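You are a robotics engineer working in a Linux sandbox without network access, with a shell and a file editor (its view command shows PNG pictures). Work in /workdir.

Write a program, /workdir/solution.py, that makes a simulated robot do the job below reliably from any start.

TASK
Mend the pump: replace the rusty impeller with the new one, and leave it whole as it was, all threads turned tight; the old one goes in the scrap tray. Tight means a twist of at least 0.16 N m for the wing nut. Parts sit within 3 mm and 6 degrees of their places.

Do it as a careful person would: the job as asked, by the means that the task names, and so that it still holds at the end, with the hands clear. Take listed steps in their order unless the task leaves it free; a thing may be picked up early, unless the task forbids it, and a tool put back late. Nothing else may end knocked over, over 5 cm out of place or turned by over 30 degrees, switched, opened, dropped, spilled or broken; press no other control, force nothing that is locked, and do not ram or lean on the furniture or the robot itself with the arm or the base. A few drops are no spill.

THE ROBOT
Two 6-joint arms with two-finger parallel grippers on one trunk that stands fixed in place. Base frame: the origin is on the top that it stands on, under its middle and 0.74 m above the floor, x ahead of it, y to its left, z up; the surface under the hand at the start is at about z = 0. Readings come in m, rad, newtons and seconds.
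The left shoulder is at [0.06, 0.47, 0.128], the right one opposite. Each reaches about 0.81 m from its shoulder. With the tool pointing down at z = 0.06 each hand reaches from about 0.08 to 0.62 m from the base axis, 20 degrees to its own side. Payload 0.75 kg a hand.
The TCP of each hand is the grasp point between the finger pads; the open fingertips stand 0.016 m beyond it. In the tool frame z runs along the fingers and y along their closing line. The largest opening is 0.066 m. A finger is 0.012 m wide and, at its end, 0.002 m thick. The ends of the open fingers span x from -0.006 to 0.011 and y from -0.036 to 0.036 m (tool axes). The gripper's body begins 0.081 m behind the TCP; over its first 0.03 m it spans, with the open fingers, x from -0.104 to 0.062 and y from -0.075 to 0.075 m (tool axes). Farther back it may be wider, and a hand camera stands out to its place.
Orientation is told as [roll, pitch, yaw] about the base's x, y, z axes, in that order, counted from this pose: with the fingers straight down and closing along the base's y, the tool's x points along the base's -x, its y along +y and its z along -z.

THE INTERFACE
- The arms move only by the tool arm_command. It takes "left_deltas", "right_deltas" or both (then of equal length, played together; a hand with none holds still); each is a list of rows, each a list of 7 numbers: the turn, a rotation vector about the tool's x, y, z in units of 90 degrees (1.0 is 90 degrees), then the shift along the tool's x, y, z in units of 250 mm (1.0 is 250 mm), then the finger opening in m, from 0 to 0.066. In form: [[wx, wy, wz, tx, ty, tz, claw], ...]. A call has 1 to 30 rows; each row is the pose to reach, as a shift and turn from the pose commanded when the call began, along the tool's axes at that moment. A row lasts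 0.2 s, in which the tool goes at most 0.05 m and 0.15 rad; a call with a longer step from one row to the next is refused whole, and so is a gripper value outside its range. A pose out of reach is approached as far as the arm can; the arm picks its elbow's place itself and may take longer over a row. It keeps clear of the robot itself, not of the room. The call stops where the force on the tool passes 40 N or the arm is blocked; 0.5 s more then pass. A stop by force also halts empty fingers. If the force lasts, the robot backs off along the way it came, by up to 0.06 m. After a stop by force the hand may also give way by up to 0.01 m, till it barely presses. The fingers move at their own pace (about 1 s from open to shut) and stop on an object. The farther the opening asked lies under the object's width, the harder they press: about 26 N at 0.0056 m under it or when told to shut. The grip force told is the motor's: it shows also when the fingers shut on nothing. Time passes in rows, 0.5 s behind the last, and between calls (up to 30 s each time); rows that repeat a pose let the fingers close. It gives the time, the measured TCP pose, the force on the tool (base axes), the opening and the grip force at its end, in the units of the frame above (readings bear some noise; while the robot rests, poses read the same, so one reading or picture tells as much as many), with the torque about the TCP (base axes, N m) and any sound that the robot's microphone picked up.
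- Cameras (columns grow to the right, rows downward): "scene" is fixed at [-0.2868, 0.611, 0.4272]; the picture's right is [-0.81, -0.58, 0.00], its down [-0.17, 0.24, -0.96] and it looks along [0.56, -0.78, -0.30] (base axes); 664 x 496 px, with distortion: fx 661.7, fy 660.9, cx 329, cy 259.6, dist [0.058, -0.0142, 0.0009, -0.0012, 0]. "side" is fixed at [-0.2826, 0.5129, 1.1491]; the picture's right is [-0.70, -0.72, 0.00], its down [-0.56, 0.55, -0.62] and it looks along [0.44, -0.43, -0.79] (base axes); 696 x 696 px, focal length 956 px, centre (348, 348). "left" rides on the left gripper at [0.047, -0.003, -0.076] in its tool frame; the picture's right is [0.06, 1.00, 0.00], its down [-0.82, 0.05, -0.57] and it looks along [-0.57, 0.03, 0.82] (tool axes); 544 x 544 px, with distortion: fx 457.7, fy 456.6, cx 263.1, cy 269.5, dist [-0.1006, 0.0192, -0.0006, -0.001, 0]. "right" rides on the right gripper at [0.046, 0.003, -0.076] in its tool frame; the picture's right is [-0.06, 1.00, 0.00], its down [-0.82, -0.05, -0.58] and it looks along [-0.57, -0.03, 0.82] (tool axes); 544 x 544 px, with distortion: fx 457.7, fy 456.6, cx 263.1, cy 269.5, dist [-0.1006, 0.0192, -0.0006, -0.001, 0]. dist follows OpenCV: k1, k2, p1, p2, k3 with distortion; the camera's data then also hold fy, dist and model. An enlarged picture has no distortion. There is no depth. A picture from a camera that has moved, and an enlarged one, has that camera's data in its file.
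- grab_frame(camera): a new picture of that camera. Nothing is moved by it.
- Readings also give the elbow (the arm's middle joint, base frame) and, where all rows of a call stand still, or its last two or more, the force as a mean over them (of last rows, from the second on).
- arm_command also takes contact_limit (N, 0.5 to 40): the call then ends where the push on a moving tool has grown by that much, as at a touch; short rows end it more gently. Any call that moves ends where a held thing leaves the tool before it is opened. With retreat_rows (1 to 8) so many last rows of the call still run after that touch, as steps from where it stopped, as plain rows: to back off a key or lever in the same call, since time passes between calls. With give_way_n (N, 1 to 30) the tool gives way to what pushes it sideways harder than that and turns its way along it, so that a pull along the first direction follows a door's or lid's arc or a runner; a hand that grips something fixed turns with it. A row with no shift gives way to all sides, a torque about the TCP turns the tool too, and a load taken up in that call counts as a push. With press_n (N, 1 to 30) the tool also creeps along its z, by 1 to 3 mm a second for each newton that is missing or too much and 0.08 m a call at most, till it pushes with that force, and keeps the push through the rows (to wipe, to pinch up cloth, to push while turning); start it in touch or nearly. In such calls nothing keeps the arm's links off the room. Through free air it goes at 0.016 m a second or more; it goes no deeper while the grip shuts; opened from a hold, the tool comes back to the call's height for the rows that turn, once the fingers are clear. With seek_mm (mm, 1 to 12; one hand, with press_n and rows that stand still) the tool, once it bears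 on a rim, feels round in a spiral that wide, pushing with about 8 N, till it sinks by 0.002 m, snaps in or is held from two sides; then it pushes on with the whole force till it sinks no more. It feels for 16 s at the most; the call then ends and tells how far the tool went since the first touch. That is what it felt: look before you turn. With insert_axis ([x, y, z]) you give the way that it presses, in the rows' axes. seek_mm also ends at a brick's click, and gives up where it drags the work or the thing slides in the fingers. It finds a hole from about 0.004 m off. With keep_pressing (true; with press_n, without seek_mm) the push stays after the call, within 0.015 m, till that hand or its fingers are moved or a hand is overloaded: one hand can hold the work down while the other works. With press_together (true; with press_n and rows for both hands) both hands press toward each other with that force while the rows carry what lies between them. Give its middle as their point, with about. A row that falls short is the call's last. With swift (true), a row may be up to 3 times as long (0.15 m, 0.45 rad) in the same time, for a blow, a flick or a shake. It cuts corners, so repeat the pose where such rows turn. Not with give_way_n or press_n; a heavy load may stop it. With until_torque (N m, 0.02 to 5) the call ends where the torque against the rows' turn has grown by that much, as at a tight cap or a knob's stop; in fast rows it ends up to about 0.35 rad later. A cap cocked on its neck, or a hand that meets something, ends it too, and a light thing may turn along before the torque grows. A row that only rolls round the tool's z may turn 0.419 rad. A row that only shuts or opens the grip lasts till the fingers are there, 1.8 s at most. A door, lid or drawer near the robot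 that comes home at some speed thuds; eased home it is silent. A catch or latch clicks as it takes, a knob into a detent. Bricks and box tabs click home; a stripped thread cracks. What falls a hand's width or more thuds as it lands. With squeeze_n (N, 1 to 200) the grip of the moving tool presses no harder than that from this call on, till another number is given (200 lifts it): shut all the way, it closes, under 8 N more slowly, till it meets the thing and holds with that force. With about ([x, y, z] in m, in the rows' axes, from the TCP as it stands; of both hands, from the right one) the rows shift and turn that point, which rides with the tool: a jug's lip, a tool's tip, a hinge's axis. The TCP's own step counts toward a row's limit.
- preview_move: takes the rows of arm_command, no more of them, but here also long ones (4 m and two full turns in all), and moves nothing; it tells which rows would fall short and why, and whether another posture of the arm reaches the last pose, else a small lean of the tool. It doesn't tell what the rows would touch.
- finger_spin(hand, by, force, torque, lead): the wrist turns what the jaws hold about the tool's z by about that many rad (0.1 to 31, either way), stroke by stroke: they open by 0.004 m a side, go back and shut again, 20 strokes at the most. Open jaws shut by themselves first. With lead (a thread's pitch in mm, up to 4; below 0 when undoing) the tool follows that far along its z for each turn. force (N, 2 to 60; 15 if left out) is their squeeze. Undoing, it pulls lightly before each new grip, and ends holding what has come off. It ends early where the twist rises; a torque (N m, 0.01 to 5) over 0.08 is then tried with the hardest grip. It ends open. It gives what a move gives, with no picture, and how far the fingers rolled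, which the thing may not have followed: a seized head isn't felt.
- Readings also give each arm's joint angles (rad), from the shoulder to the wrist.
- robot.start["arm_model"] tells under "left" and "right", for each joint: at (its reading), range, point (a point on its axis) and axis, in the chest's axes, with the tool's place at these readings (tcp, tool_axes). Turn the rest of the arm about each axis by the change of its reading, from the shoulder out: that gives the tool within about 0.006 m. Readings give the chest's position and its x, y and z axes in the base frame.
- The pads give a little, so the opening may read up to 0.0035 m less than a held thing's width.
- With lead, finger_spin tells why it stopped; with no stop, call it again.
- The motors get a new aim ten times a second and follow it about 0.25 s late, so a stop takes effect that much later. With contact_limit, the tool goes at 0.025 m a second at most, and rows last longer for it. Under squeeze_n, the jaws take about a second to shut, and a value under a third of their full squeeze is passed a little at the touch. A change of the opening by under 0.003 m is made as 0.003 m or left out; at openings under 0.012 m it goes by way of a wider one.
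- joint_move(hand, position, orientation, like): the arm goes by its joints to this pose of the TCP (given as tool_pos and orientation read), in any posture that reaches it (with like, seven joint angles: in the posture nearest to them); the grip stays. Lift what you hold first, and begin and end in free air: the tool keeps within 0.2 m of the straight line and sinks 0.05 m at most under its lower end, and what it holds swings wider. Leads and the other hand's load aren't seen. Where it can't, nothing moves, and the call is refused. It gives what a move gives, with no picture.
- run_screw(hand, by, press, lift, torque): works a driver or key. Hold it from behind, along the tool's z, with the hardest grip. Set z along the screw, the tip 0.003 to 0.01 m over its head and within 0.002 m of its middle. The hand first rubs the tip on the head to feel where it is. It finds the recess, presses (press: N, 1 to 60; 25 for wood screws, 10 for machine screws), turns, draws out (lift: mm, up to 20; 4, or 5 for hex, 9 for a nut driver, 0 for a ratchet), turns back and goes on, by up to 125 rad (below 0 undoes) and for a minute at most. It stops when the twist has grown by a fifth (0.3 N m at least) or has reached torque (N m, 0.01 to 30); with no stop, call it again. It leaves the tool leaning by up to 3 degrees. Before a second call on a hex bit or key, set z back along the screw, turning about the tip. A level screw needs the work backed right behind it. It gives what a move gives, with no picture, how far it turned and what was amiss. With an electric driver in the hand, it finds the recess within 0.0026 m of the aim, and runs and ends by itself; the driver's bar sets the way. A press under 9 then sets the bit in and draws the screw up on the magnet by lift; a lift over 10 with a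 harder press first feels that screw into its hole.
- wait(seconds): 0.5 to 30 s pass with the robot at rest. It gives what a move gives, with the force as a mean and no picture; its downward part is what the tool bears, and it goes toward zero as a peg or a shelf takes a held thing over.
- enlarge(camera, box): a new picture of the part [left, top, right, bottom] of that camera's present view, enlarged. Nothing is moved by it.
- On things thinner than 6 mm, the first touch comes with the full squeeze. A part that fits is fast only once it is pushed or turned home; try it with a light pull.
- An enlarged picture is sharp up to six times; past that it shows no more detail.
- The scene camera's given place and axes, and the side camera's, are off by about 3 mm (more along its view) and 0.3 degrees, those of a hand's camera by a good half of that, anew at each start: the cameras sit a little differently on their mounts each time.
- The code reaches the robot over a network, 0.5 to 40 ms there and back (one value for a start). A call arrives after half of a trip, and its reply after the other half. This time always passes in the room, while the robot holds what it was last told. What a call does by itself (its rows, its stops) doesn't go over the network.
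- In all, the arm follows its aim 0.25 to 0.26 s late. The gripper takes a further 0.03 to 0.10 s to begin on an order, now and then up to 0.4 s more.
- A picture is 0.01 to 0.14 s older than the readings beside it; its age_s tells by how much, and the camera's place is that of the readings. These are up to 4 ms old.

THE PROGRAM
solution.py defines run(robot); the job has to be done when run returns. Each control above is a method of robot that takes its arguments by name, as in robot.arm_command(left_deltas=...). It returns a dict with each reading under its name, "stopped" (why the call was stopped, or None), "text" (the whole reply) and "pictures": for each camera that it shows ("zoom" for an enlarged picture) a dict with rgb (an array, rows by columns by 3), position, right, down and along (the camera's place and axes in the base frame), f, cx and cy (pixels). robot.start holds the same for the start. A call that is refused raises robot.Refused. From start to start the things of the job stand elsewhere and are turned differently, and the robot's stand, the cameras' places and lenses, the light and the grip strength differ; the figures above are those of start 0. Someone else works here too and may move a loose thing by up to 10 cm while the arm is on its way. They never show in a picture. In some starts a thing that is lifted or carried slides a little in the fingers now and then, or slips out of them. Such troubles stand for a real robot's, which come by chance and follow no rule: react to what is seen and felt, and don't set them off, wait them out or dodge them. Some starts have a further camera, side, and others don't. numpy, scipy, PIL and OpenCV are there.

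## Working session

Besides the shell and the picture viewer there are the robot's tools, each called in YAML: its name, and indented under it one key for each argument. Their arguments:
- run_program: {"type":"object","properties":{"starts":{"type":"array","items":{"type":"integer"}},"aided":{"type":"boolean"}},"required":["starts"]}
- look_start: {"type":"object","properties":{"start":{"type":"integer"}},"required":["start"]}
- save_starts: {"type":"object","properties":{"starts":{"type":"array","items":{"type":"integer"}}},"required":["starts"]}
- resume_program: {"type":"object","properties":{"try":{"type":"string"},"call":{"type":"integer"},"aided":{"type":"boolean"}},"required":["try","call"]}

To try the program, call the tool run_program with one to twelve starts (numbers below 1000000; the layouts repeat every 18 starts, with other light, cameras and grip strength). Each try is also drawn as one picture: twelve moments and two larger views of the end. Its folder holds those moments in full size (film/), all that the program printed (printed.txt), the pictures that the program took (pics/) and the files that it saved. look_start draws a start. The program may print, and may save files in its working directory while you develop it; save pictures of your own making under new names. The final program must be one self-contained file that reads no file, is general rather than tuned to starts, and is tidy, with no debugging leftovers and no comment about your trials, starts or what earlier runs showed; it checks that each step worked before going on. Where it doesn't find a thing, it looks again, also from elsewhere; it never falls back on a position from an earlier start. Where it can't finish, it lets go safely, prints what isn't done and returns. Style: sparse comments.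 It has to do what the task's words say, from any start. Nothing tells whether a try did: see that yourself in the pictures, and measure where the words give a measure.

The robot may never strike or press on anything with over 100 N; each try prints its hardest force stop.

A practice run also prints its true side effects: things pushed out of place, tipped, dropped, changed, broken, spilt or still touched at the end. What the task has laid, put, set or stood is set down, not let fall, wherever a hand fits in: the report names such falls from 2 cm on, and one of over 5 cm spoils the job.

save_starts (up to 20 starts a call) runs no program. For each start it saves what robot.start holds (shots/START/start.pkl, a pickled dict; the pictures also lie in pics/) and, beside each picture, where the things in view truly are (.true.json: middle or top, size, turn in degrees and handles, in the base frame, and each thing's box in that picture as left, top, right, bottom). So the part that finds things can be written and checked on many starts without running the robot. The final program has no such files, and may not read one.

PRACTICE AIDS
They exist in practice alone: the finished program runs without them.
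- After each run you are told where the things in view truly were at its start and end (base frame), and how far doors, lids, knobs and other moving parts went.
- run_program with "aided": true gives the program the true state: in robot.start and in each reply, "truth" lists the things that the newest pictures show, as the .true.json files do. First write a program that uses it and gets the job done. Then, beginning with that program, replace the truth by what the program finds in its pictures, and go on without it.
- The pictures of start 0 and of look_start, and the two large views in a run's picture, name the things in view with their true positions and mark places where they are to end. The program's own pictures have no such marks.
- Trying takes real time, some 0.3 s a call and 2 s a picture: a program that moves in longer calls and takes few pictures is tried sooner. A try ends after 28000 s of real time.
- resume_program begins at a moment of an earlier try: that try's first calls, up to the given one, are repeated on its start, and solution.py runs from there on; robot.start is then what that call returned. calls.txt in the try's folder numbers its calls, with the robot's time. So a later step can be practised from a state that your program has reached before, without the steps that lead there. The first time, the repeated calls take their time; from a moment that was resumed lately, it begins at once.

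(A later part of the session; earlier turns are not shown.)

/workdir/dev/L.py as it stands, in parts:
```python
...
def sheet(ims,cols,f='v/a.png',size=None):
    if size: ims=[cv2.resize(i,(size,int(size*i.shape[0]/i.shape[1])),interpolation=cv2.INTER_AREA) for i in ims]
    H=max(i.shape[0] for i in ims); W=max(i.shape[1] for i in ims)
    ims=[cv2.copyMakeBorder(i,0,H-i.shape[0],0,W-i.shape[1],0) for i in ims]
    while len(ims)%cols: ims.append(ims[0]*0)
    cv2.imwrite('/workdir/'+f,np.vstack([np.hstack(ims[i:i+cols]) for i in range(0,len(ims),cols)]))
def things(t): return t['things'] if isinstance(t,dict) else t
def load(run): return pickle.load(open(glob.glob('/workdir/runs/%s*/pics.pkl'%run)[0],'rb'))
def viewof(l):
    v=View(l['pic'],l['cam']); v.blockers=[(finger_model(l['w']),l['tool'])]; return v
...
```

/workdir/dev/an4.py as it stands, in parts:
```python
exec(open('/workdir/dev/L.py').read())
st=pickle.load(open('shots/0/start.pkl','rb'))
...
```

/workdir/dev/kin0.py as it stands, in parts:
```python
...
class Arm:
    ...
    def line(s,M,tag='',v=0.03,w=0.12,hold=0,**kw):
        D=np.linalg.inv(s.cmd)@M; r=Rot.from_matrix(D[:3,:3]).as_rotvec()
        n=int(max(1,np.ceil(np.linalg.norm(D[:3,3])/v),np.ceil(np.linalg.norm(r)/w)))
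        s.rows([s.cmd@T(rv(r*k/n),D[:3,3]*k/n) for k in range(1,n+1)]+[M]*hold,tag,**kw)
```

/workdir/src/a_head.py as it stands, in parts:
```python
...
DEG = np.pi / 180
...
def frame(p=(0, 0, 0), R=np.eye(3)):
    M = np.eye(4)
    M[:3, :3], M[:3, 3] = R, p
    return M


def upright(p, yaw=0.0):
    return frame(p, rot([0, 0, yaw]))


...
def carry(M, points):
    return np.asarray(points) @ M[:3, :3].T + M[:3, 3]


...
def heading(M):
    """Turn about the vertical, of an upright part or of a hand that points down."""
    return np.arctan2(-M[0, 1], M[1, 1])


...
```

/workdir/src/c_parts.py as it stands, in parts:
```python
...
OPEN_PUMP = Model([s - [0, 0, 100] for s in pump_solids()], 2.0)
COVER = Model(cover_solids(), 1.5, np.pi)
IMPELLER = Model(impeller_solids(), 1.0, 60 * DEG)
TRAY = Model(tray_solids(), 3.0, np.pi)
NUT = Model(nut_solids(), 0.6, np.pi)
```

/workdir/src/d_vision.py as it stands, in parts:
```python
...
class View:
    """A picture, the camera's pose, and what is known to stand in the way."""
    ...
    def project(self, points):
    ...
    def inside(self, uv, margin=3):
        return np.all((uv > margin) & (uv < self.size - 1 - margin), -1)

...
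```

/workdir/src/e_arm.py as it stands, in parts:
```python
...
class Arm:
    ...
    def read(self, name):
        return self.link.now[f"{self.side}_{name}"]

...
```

```bash
cd /workdir && tail -n 45 runs/022_start0/calls.txt | cut -c1-220; ls runs/022_start0
```

```text
447 518.1 s arm_command
448 518.8 s arm_command
449 520.7 s arm_command
450 522.0 s arm_command
451 522.1 s grab_frame
452 523.2 s arm_command
453 524.3 s arm_command
454 525.1 s arm_command
455 525.1 s grab_frame
456 526.2 s arm_command
457 527.0 s arm_command
458 527.9 s arm_command
459 529.0 s arm_command
460 529.8 s arm_command
461 530.5 s arm_command
462 531.2 s arm_command
463 532.0 s arm_command
464 532.7 s arm_command
465 533.4 s arm_command
466 534.1 s arm_command
467 534.9 s arm_command
468 535.6 s arm_command
469 536.4 s arm_command
470 537.1 s arm_command
471 537.9 s arm_command
472 539.4 s arm_command
473 540.1 s arm_command
474 540.9 s arm_command
475 541.6 s arm_command
476 542.3 s arm_command
477 543.3 s arm_command
478 544.6 s arm_command
479 544.6 s grab_frame
480 544.6 s grab_frame
481 545.8 s arm_command
482 545.8 s grab_frame
483 545.8 s grab_frame
484 547.0 s arm_command
485 547.0 s grab_frame
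486 547.0 s grab_frame
487 547.9 s arm_command
488 547.9 s grab_frame
489 548.0 s grab_frame
490 548.7 s arm_command
491 548.7 s grab_frame
calls.txt
film
film.png
pics
pics.pkl
printed.txt
solution.py
```

```bash
cd /workdir && cat > dev/t9.py <<'EOF'
exec(open('/workdir/dev/L.py').read())
L,k=load('022')
ims=[]
for l in L[:12]:
    im=cv2.resize(l['pic']['rgb'][130:370,150:390,::-1],None,fx=1.6,fy=1.6,interpolation=cv2.INTER_CUBIC); im=(255*(im/255.)**0.6).astype('u1')
    cv2.putText(im,'%s z%.1f yaw%.0f'%(l['tag'],l['tool'][2,3]*1e3,heading(l['tool'])*57.3),(5,15),0,0.5,(0,255,255)); ims.append(im)
sheet(ims,4)
EOF
python3 dev/t9.py
```

```text
(no output)
```

View /workdir/v/a.png

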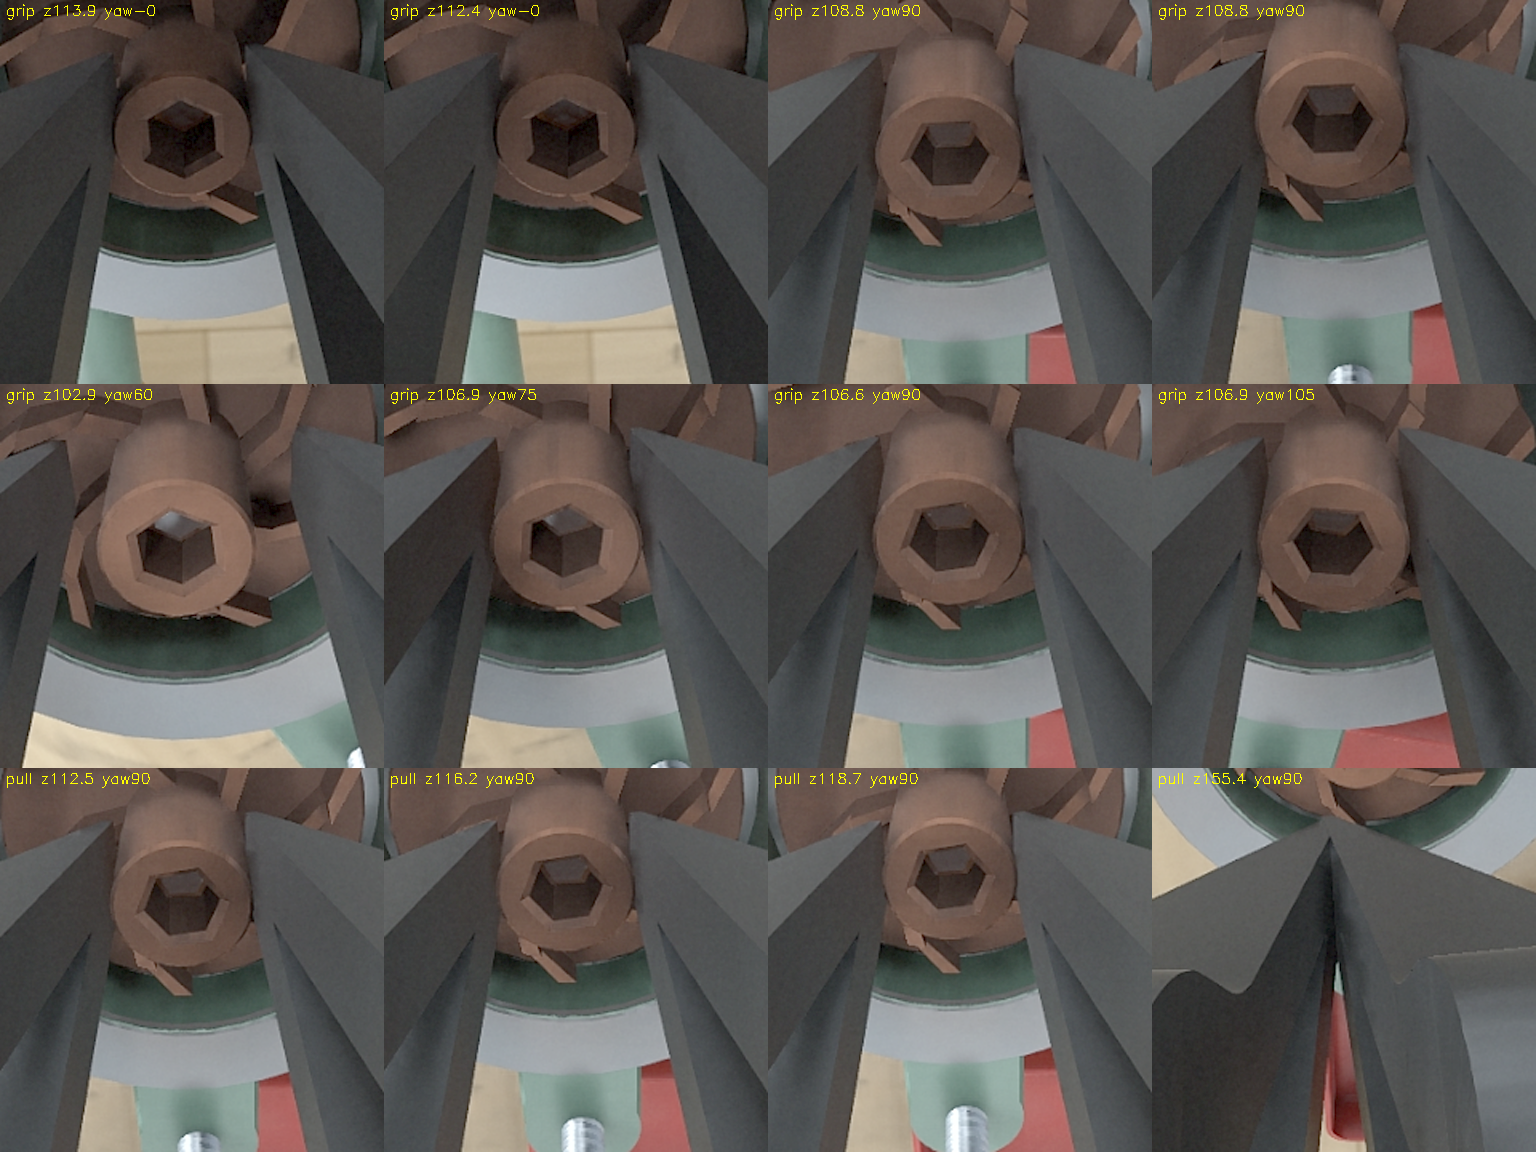

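```bash
cd /workdir && wc -l dev/*.py && cat dev/t1.py | head -60; tail -n 30 dev/t1.out | cut -c1-200; python3 - <<'EOF'
import json,glob,pickle
for s in range(18):
    t=json.load(open(f'/workdir/shots/{s}/pics/000_scene.true.json'))['things']
    d={x['name']:x for x in t}
    st=pickle.load(open(f'/workdir/shots/{s}/start.pkl','rb'))
    f=lambda n:(d[n]['centre'][:2],d[n]['yaw']) if n in d else None
    print(s,'side' in st['pictures'],'pump',f('pump cover'),'new',f('new impeller'),'tray',f('scrap tray'),'leaf',f('pump leaflet'),[round(x,3) for x in st['pictures']['scene']['position']])
EOF
```

```text
   32 dev/L.py
   12 dev/an1.py
   28 dev/an2.py
   14 dev/an3.py
   10 dev/an4.py
   25 dev/base0.py
   27 dev/cam0.py
   28 dev/e1.py
   59 dev/e2.py
   20 dev/e3.py
   27 dev/e4.py
   65 dev/geo.py
   50 dev/kin0.py
   45 dev/kin1.py
    8 dev/mont.py
   13 dev/p.py
    7 dev/st_014.py
   13 dev/state.py
   17 dev/t1.py
   15 dev/t2.py
   14 dev/t3.py
   14 dev/t4.py
   28 dev/t5.py
   21 dev/t6.py
   30 dev/t7.py
   21 dev/t8.py
    7 dev/t9.py
   36 dev/x.py
  686 total
exec(open('dev/L.py').read())
M=Model(closed(G),2.0); print(len(M.triangles),len(M.points))
out=[];ims=[]
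for s in (0,1,7):
    L,st=pickle.load(open(f'runs/008_start{s}/pics.pkl','rb'))
    P=[t['centre'] for t in things(st['truth']) if t['name']=='pump cover'][0]
    for i,l in enumerate(L):
        if l['tag']!='view': continue
        t0=time.time(); v=View(l['pic']); F=Model(fingers(G,l['r'][l['h']+'_width']),2); Tl=tool(l['r'],l['h']); v.blockers=[(F,Tl)]
        pr=upright([P[0],P[1],0]); c=frame([0,0,0.1]); 
        Mc=Model([x-[0,0,100] for x in closed(G)],2.0) if not out else Mc
        f=locate(v,Mc,pr@c,(.02,.02,.012),[.02,.02,.02,.1,.1,.1])
        f=Fit(v,Mc,f.pose,pr@c,[.02,.02,.02,.1,.1,.1],(12,9,6,4,3,2,1.5))
        print(s,i,l['h'],'%.2f %.2f'%(f.score,f.share),gap(f.pose,pr@c)*[1e3,1e3,1e3,57.3,57.3,57.3],'%.1f'%(time.time()-t0))
        out.append((s,i,f.pose@inv(c),f.score))
        if s==0 and i%6==0: ims.append(overlay(v,[(Mc,f.pose),(F,Tl)]))
pickle.dump(out,open('dev/fits1.pkl','wb')); sheet(ims[:4],2,size=800)
7 10 left 0.34 0.93 [ 1.781 -9.061  4.177 -1.537 -0.866  3.121] 0.6
7 11 left 0.30 0.98 [-1.286 -4.987  4.184 -1.264  0.075  3.794] 0.7
7 12 left 0.32 0.95 [-5.301 -7.498  1.313 -2.247  0.3    3.645] 0.7
7 13 left 0.27 1.00 [  1.374 -11.236   1.151  -0.048  -0.245   3.307] 0.7
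7 14 left 0.30 1.00 [ -3.437 -13.763   1.937  -3.024  -0.616   2.845] 0.7
7 15 left 0.28 1.00 [ 2.966 -2.375  9.673 -2.202  0.012  3.49 ] 0.6
7 16 left 0.29 1.00 [-1.08  -4.612  4.998 -2.423  0.824  3.18 ] 0.8
7 17 left 0.32 0.99 [  0.249 -10.886   3.277  -0.881  -0.727   2.72 ] 0.6
7 18 left 0.29 0.87 [-4.424 -6.64  -0.892 -1.675 -1.551  2.783] 0.6
7 19 left 0.27 1.00 [-0.164 -7.857  4.328  0.164  1.48   3.078] 0.7
7 20 left 0.29 1.00 [  3.778 -12.969   1.086   1.285  -0.919   2.886] 0.7
7 21 left 0.14 0.99 [-7.674 -0.198  7.165 -3.22  -0.378 -1.049] 0.6
7 26 right 0.33 0.87 [-3.693  0.532  0.038  1.077  2.053 -1.186] 0.7
7 27 right 0.21 0.96 [-1.853  0.798 -3.57  -1.232  2.463 -4.091] 0.7
7 28 right 0.35 0.90 [-3.929 -0.862 -2.768  1.01   3.065 -1.261] 0.8
7 29 right 0.33 0.96 [-4.723  0.534  2.066  0.881  1.921 -1.064] 0.8
7 30 right 0.29 0.93 [-4.441 -0.502 -0.987  0.367  2.986 -1.734] 0.6
7 31 right 0.33 0.99 [-4.29  -0.345  1.695  0.591  2.526 -1.107] 0.7
7 32 right 0.32 0.91 [-4.002  0.127  1.453  1.594  1.456 -1.348] 0.7
7 33 right 0.28 0.67 [-2.304  0.237 -1.139  0.095  1.843 -2.168] 0.7
7 34 right 0.17 1.00 [-2.159 -1.861  0.725  2.078  3.183  2.157] 0.8
7 35 right 0.35 0.95 [-4.356  0.528  2.41   0.7    2.041 -1.704] 0.7
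7 36 right 0.32 0.94 [-3.762 -0.465  0.385  0.779  2.366 -1.511] 0.7
7 37 right 0.33 0.95 [ 1.106  1.707  7.452  1.408  1.807 -2.037] 0.7
7 38 right 0.27 1.00 [-2.771  1.151 -4.594 -0.776  3.449 -1.594] 0.6
7 39 right 0.20 0.98 [-5.173  2.208  3.992 -1.     1.201 -1.13 ] 0.8
7 40 right 0.33 0.97 [-3.469 -0.084  2.353  1.195  2.338 -1.192] 0.5
7 41 right 0.29 0.88 [-9.426 -3.709 12.092  2.722 -2.639  0.234] 0.7
7 42 right 0.30 0.97 [-3.959  0.27   0.061  1.047  3.27  -0.607] 0.8
7 43 right 0.15 1.00 [-2.733 -0.181 -8.051  3.013 -1.144 -6.212] 0.8
0 True pump ([0.31, -0.003], -90.0) new ([0.186, -0.137], 3.0) tray ([0.271, 0.153], 179.0) leaf ([0.614, -0.097], -93.0) [np.float64(-0.287), np.float64(0.611), np.float64(0.427)]
1 True pump ([0.26, -0.053], -90.0) new ([0.395, -0.327], 28.0) tray ([0.265, 0.163], -22.0) leaf ([0.565, 0.075], -90.0) [np.float64(-0.53), np.float64(0.794), np.float64(0.568)]
2 True pump ([0.26, -0.053], -90.0) new ([0.282, -0.158], 107.0) tray ([0.171, 0.138], -105.0) leaf ([0.477, -0.063], -101.0) [np.float64(-0.353), np.float64(-0.519), np.float64(0.423)]
3 True pump ([0.31, -0.003], -90.0) new ([0.384, -0.203], 8.0) tray ([0.381, 0.133], -93.0) leaf ([0.605, -0.098], -96.0) [np.float64(-0.274), np.float64(-0.481), np.float64(0.516)]
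4 True pump ([0.31, -0.053], -90.0) new ([0.199, -0.182], -134.0) tray ([0.384, 0.069], -2.0) leaf ([0.591, 0.037], -94.0) [np.float64(-0.315), np.float64(-0.597), np.float64(0.472)]
5 True pump ([0.31, -0.003], -90.0) new ([0.275, -0.156], -112.0) tray ([0.356, 0.206], -82.0) leaf ([0.592, -0.075], -79.0) [np.float64(-0.673), np.float64(0.707), np.float64(0.418)]
6 True pump ([0.26, 0.047], -90.0) new ([0.426, -0.166], 174.0) tray ([0.261, 0.18], 156.0) leaf ([0.48, 0.173], -81.0) [np.float64(-0.532), np.float64(0.881), np.float64(0.552)]
7 True pump ([0.26, 0.047], -90.0) new ([0.264, -0.212], -18.0) tray ([0.168, 0.194], -55.0) leaf ([0.565, 0.125], -90.0) [np.float64(-0.291), np.float64(-0.675), np.float64(0.419)]
8 True pump ([0.31, 0.047], -90.0) new ([0.298, -0.086], 179.0) tray ([0.406, 0.245], -117.0) leaf ([0.602, 0.105], -89.0) [np.float64(0.119), np.float64(-0.62), np.float64(0.439)]
9 True pump ([0.26, 0.047], -90.0) new ([0.17, 0.108], -170.0) tray ([0.232, 0.259], -109.0) leaf ([0.509, 0.116], -81.0) [np.float64(-0.478), np.float64(0.568), np.float64(0.436)]
10 True pump ([0.26, 0.047], -90.0) new ([0.27, -0.074], -132.0) tray ([0.326, 0.185], -75.0) leaf ([0.551, -0.066], -94.0) [np.float64(-0.211), np.float64(0.638), np.float64(0.461)]
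11 True pump ([0.21, -0.003], -90.0) new ([0.289, -0.258], 50.0) tray ([0.299, 0.235], -120.0) leaf ([0.5, -0.032], -93.0) [np.float64(-0.301), np.float64(-0.626), np.float64(0.458)]
12 True pump ([0.26, 0.047], -90.0) new ([0.332, -0.186], -106.0) tray ([0.21, 0.21], 153.0) leaf ([0.524, 0.171], -80.0) [np.float64(-0.253), np.float64(0.656), np.float64(0.481)]
13 True pump ([0.31, -0.003], -90.0) new ([0.292, -0.136], -80.0) tray ([0.294, 0.17], -44.0) leaf ([0.533, 0.049], -75.0) [np.float64(-0.265), np.float64(0.554), np.float64(0.345)]
14 True pump ([0.26, -0.053], -90.0) new ([0.171, -0.005], 34.0) tray ([0.242, 0.119], -101.0) leaf ([0.537, 0.045], -89.0) [np.float64(-0.339), np.float64(0.571), np.float64(0.469)]
15 True pump ([0.31, -0.003], -90.0) new ([0.351, -0.184], 114.0) tray ([0.273, 0.158], -138.0) leaf ([0.543, -0.042], -91.0) [np.float64(-0.208), np.float64(0.597), np.float64(0.461)]
16 True pump ([0.31, -0.003], -90.0) new ([0.312, -0.116], -33.0) tray ([0.389, 0.122], 172.0) leaf ([0.611, -0.133], -85.0) [np.float64(0.132), np.float64(-0.832), np.float64(0.427)]
17 True pump ([0.16, 0.047], -90.0) new ([0.202, -0.237], -44.0) tray ([0.164, 0.281], -76.0) leaf ([0.383, 0.071], -90.0) [np.float64(-0.309), np.float64(-0.605), np.float64(0.478)]
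```

View /workdir/v/scene0.png

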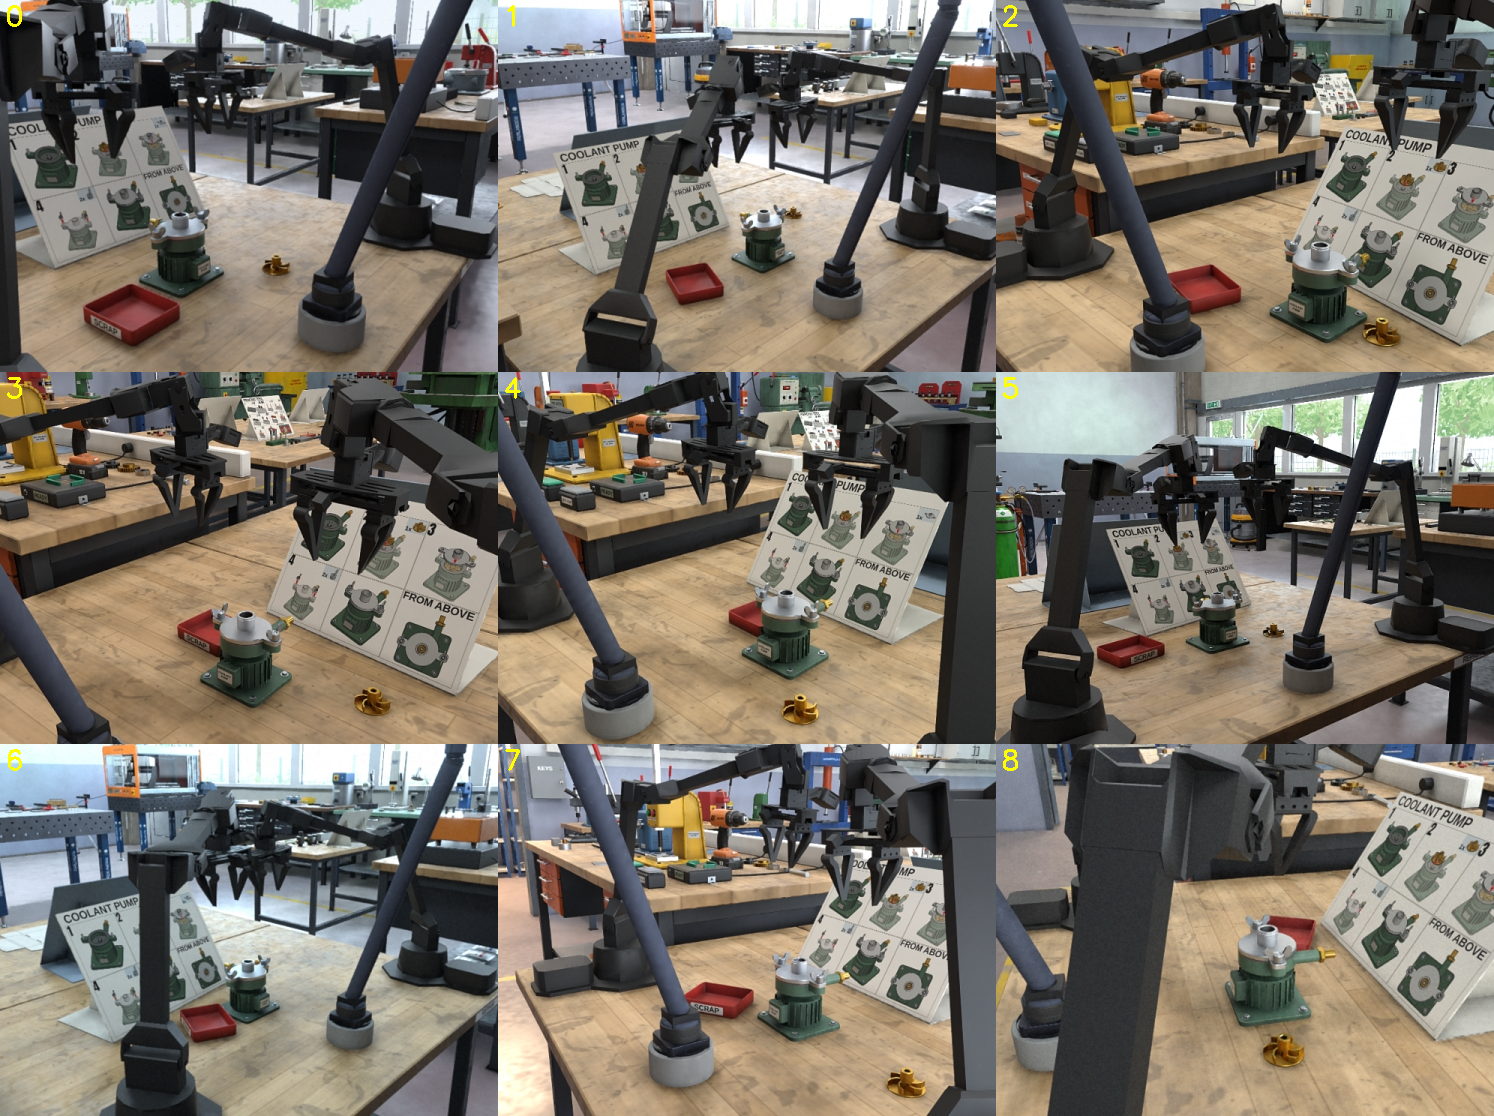

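```bash
cd /workdir && cat > dev/t10.py <<'EOF'
exec(open('/workdir/dev/L.py').read())
def sil(v,m,p):
    k=np.zeros(v.rgb.shape[:2],'u1')
    for t in v.project(carry(p,m.triangles)): cv2.fillConvexPoly(k,np.round(t).astype('i4'),1)
    return cv2.erode(k,np.ones((3,3),'u1'))>0
def chroma(v):
    g=np.log(cv2.GaussianBlur(v.rgb.astype('f4'),(0,0),1.0)+8)
    c=np.dstack([g[...,0]-g[...,1],g[...,2]-g[...,1],g[...,1]])
    G=np.stack(np.meshgrid(np.arange(0,.5,.01),np.arange(-.4,.4,.01),[0]),-1).reshape(-1,3); uv=v.project(G); uv=uv[v.inside(uv)].astype(int)
    s=c[uv[:,1],uv[:,0]]; w=s[(s[:,1]<-0.08)&(s[:,2]>4.2)]
    return c-np.median(w,0),np.median(w,0),s-np.median(w,0)
cols=dict(pump=(0,160,0),tray=(0,0,255),new=(0,200,255),table=(128,128,128),cover=(255,100,0),nut=(255,0,255),rusty=(0,60,130))
im=np.full((900,900,3),255,'u1'); im2=im.copy()
def plot(n,x):
    x=x[np.random.permutation(len(x))[:150]]
    for u,w,l in x: cv2.circle(im,(int(300+u*400),int(300-w*400)),1,cols[n],-1); cv2.circle(im2,(int(300+(u-w)*250),int(250-l*250)),1,cols[n],-1)
def parts(t):
    d={}
    for x in things(t):
        c=x.get('centre'); y=x['yaw']*DEG
        if x['name']=='scrap tray': d['tray']=(TRAY,upright([c[0],c[1],0],y))
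        if x['name']=='new impeller': d['new']=(IMPELLER,upright([c[0],c[1],c[2]-.014],y+np.pi/2))
        if x['name']=='rusty impeller': d['rusty']=(IMPELLER,upright([c[0],c[1],c[2]-.014],y+np.pi/2))
        if x['name']=='pump cover': d['cover']=(COVER,upright([c[0],c[1],c[2]-.017],y+np.pi/2))
        if x['name']=='wing nut': d['nut']=(NUT,upright([c[0],c[1],c[2]-.011],y+np.pi/2))
    return d
if __name__=='__main__':
  for s in range(18):
    st=pickle.load(open(f'shots/{s}/start.pkl','rb'))
    for cam in ('side','scene'):
        v=View(st['pictures'][cam]); c,ref,tab=chroma(v); d=parts(json.load(open(f'shots/{s}/pics/000_{cam}.true.json')))
        print(s,cam,ref)
        if cam=='scene': continue
        plot('table',tab)
        for n in ('tray','new','cover'):
            if n in d: plot(n,c[sil(v,*d[n])])
        P=frame(d['cover'][1][:3,3]*[1,1,0]+[0,0,.1]); plot('pump',c[sil(v,OPEN_PUMP,P)&~sil(v,*d['cover'])])
  L,k=load('014')
  for l in L:
    v=viewof(l); c,ref,tab=chroma(v); d=parts(l['truth'])
    if l['tag']=='nut down': print('nut',ref); [plot('nut',c[sil(v,*d['nut'])]) for _ in range(3)]
    if l['tag']=='open': plot('rusty',c[sil(v,*d['rusty'])])
    if l['tag']=='cover down': plot('nut',c[sil(v,*d['cover'])])
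  for i in range(-3,16): 
    cv2.line(im,(300+i*40,0),(300+i*40,900),(220,220,220) if i else 0); cv2.line(im,(0,300+i*40),(900,300+i*40),(220,220,220) if i else 0)
  cv2.imwrite('v/a.png',np.hstack([im,im2]))
EOF
python3 dev/t10.py | head -50
```

```text
0 side [ 0.154 -0.207  4.977]
0 scene [ 0.114 -0.152  4.984]
1 side [ 0.154 -0.217  4.946]
1 scene [ 0.111 -0.17   5.042]
2 side [ 0.201 -0.248  5.107]
2 scene [ 0.149 -0.246  5.062]
3 side [ 0.133 -0.239  4.936]
3 scene [ 0.177 -0.262  4.961]
4 side [ 0.192 -0.278  5.033]
4 scene [ 0.147 -0.252  5.106]
5 side [ 0.172 -0.282  5.353]
5 scene [ 0.124 -0.171  4.997]
6 side [ 0.112 -0.214  5.019]
6 scene [ 0.036 -0.127  5.084]
7 side [ 0.127 -0.176  4.957]
7 scene [ 0.15  -0.222  5.1  ]
8 side [ 0.15  -0.238  4.983]
8 scene [ 0.136 -0.226  5.086]
9 side [ 0.124 -0.211  4.984]
9 scene [ 0.099 -0.14   5.025]
10 side [ 0.178 -0.246  5.027]
10 scene [ 0.115 -0.187  5.002]
11 side [ 0.22  -0.279  5.207]
11 scene [ 0.175 -0.264  5.075]
12 side [ 0.162 -0.268  5.085]
12 scene [ 0.122 -0.197  5.156]
13 side [ 0.178 -0.258  5.057]
13 scene [ 0.125 -0.142  5.105]
14 side [ 0.142 -0.17   4.916]
14 scene [ 0.083 -0.163  4.997]
15 side [ 0.218 -0.305  5.083]
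15 scene [ 0.123 -0.204  5.036]
16 side [ 0.147 -0.225  5.112]
16 scene [ 0.164 -0.267  5.232]
17 side [ 0.154 -0.232  5.03 ]
17 scene [ 0.131 -0.24   5.035]
nut [ 0.177 -0.235  5.042]
nut [ 0.091 -0.187  5.021]
```

View /workdir/v/a.png

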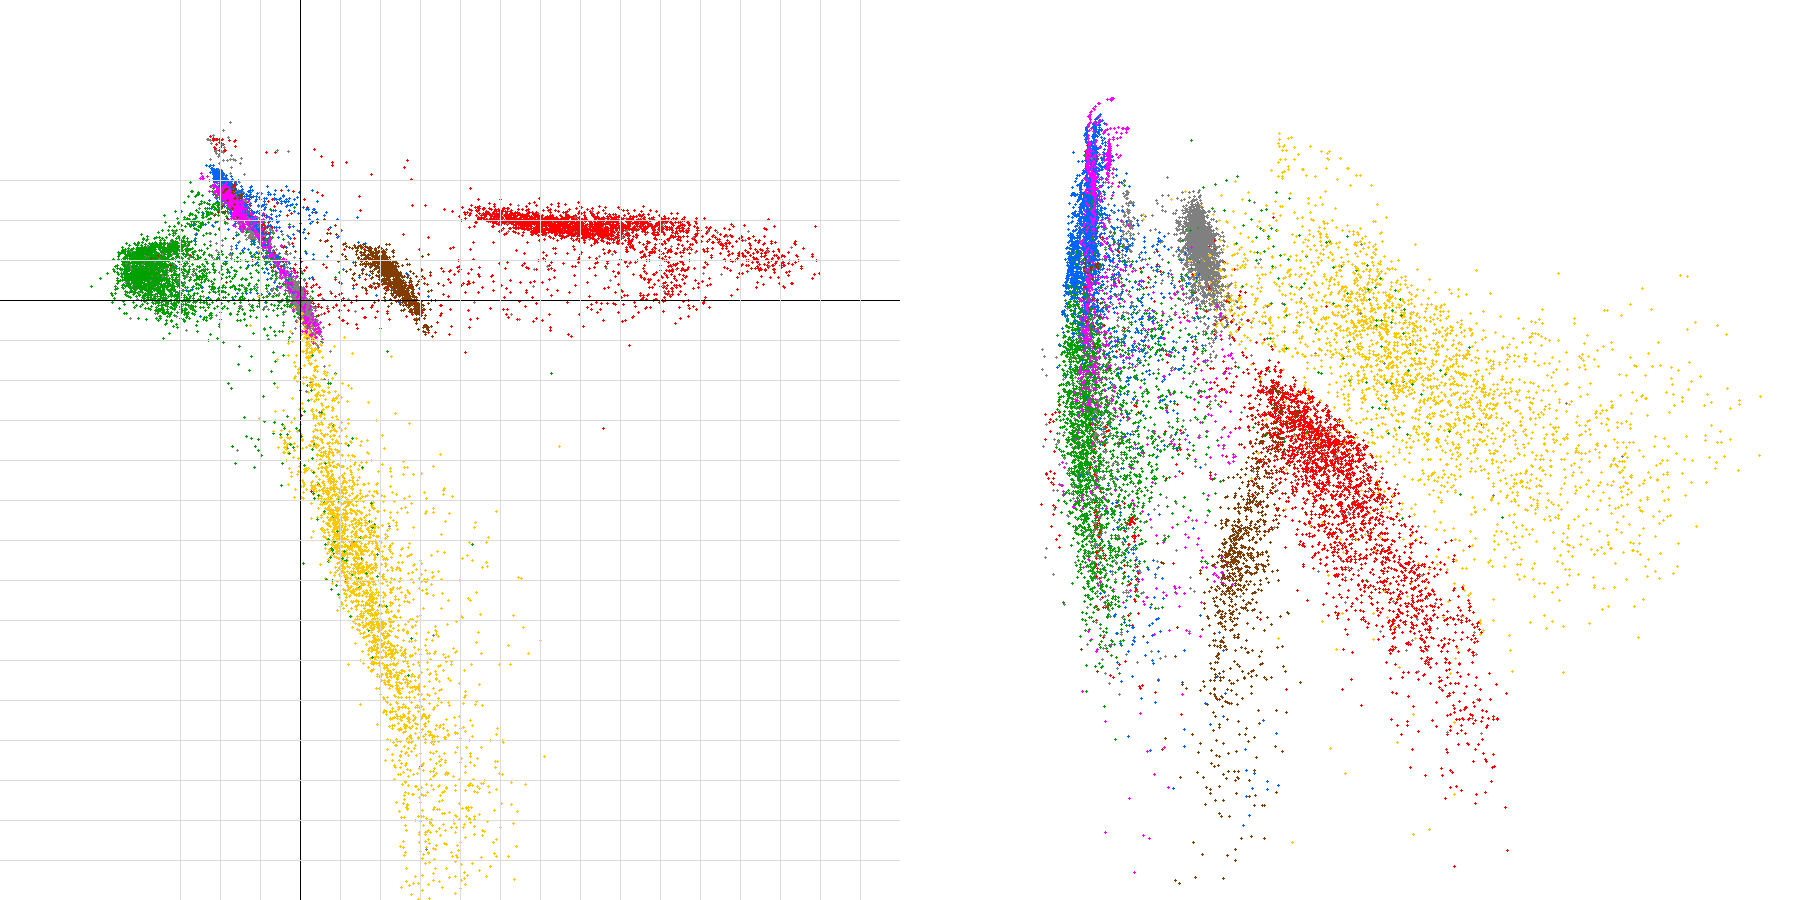

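```bash
cd /workdir && cat > dev/t11.py <<'EOF'
exec(open('/workdir/dev/L.py').read())
ims=[]
for s in (2,7,3,13):
    st=pickle.load(open(f'shots/{s}/start.pkl','rb'))
    for cam in ('scene','side'):
        v=View(st['pictures'][cam]); t=[x for x in json.load(open(f'shots/{s}/pics/000_{cam}.true.json'))['things'] if x['name']=='pump leaflet'][0]
        M=upright([*t['centre'][:2],0],(t['yaw']+90)*DEG)@frame([-0.0965,0,0]); im=v.rgb[:,:,::-1].copy()
        for back,col in ((0.10,(0,0,255)),(0.15,(0,255,0))):
            q=v.project(carry(M,[[0,.21,0],[back,.21,.265],[back,-.21,.265],[0,-.21,0]])); cv2.polylines(im,[np.round(q*16).astype('i4')],True,col,1,cv2.LINE_AA,4)
        ims.append(im[:520,:660])
sheet(ims[:6],3,size=620)
EOF
python3 dev/t11.py
```

```text
(no output)
```

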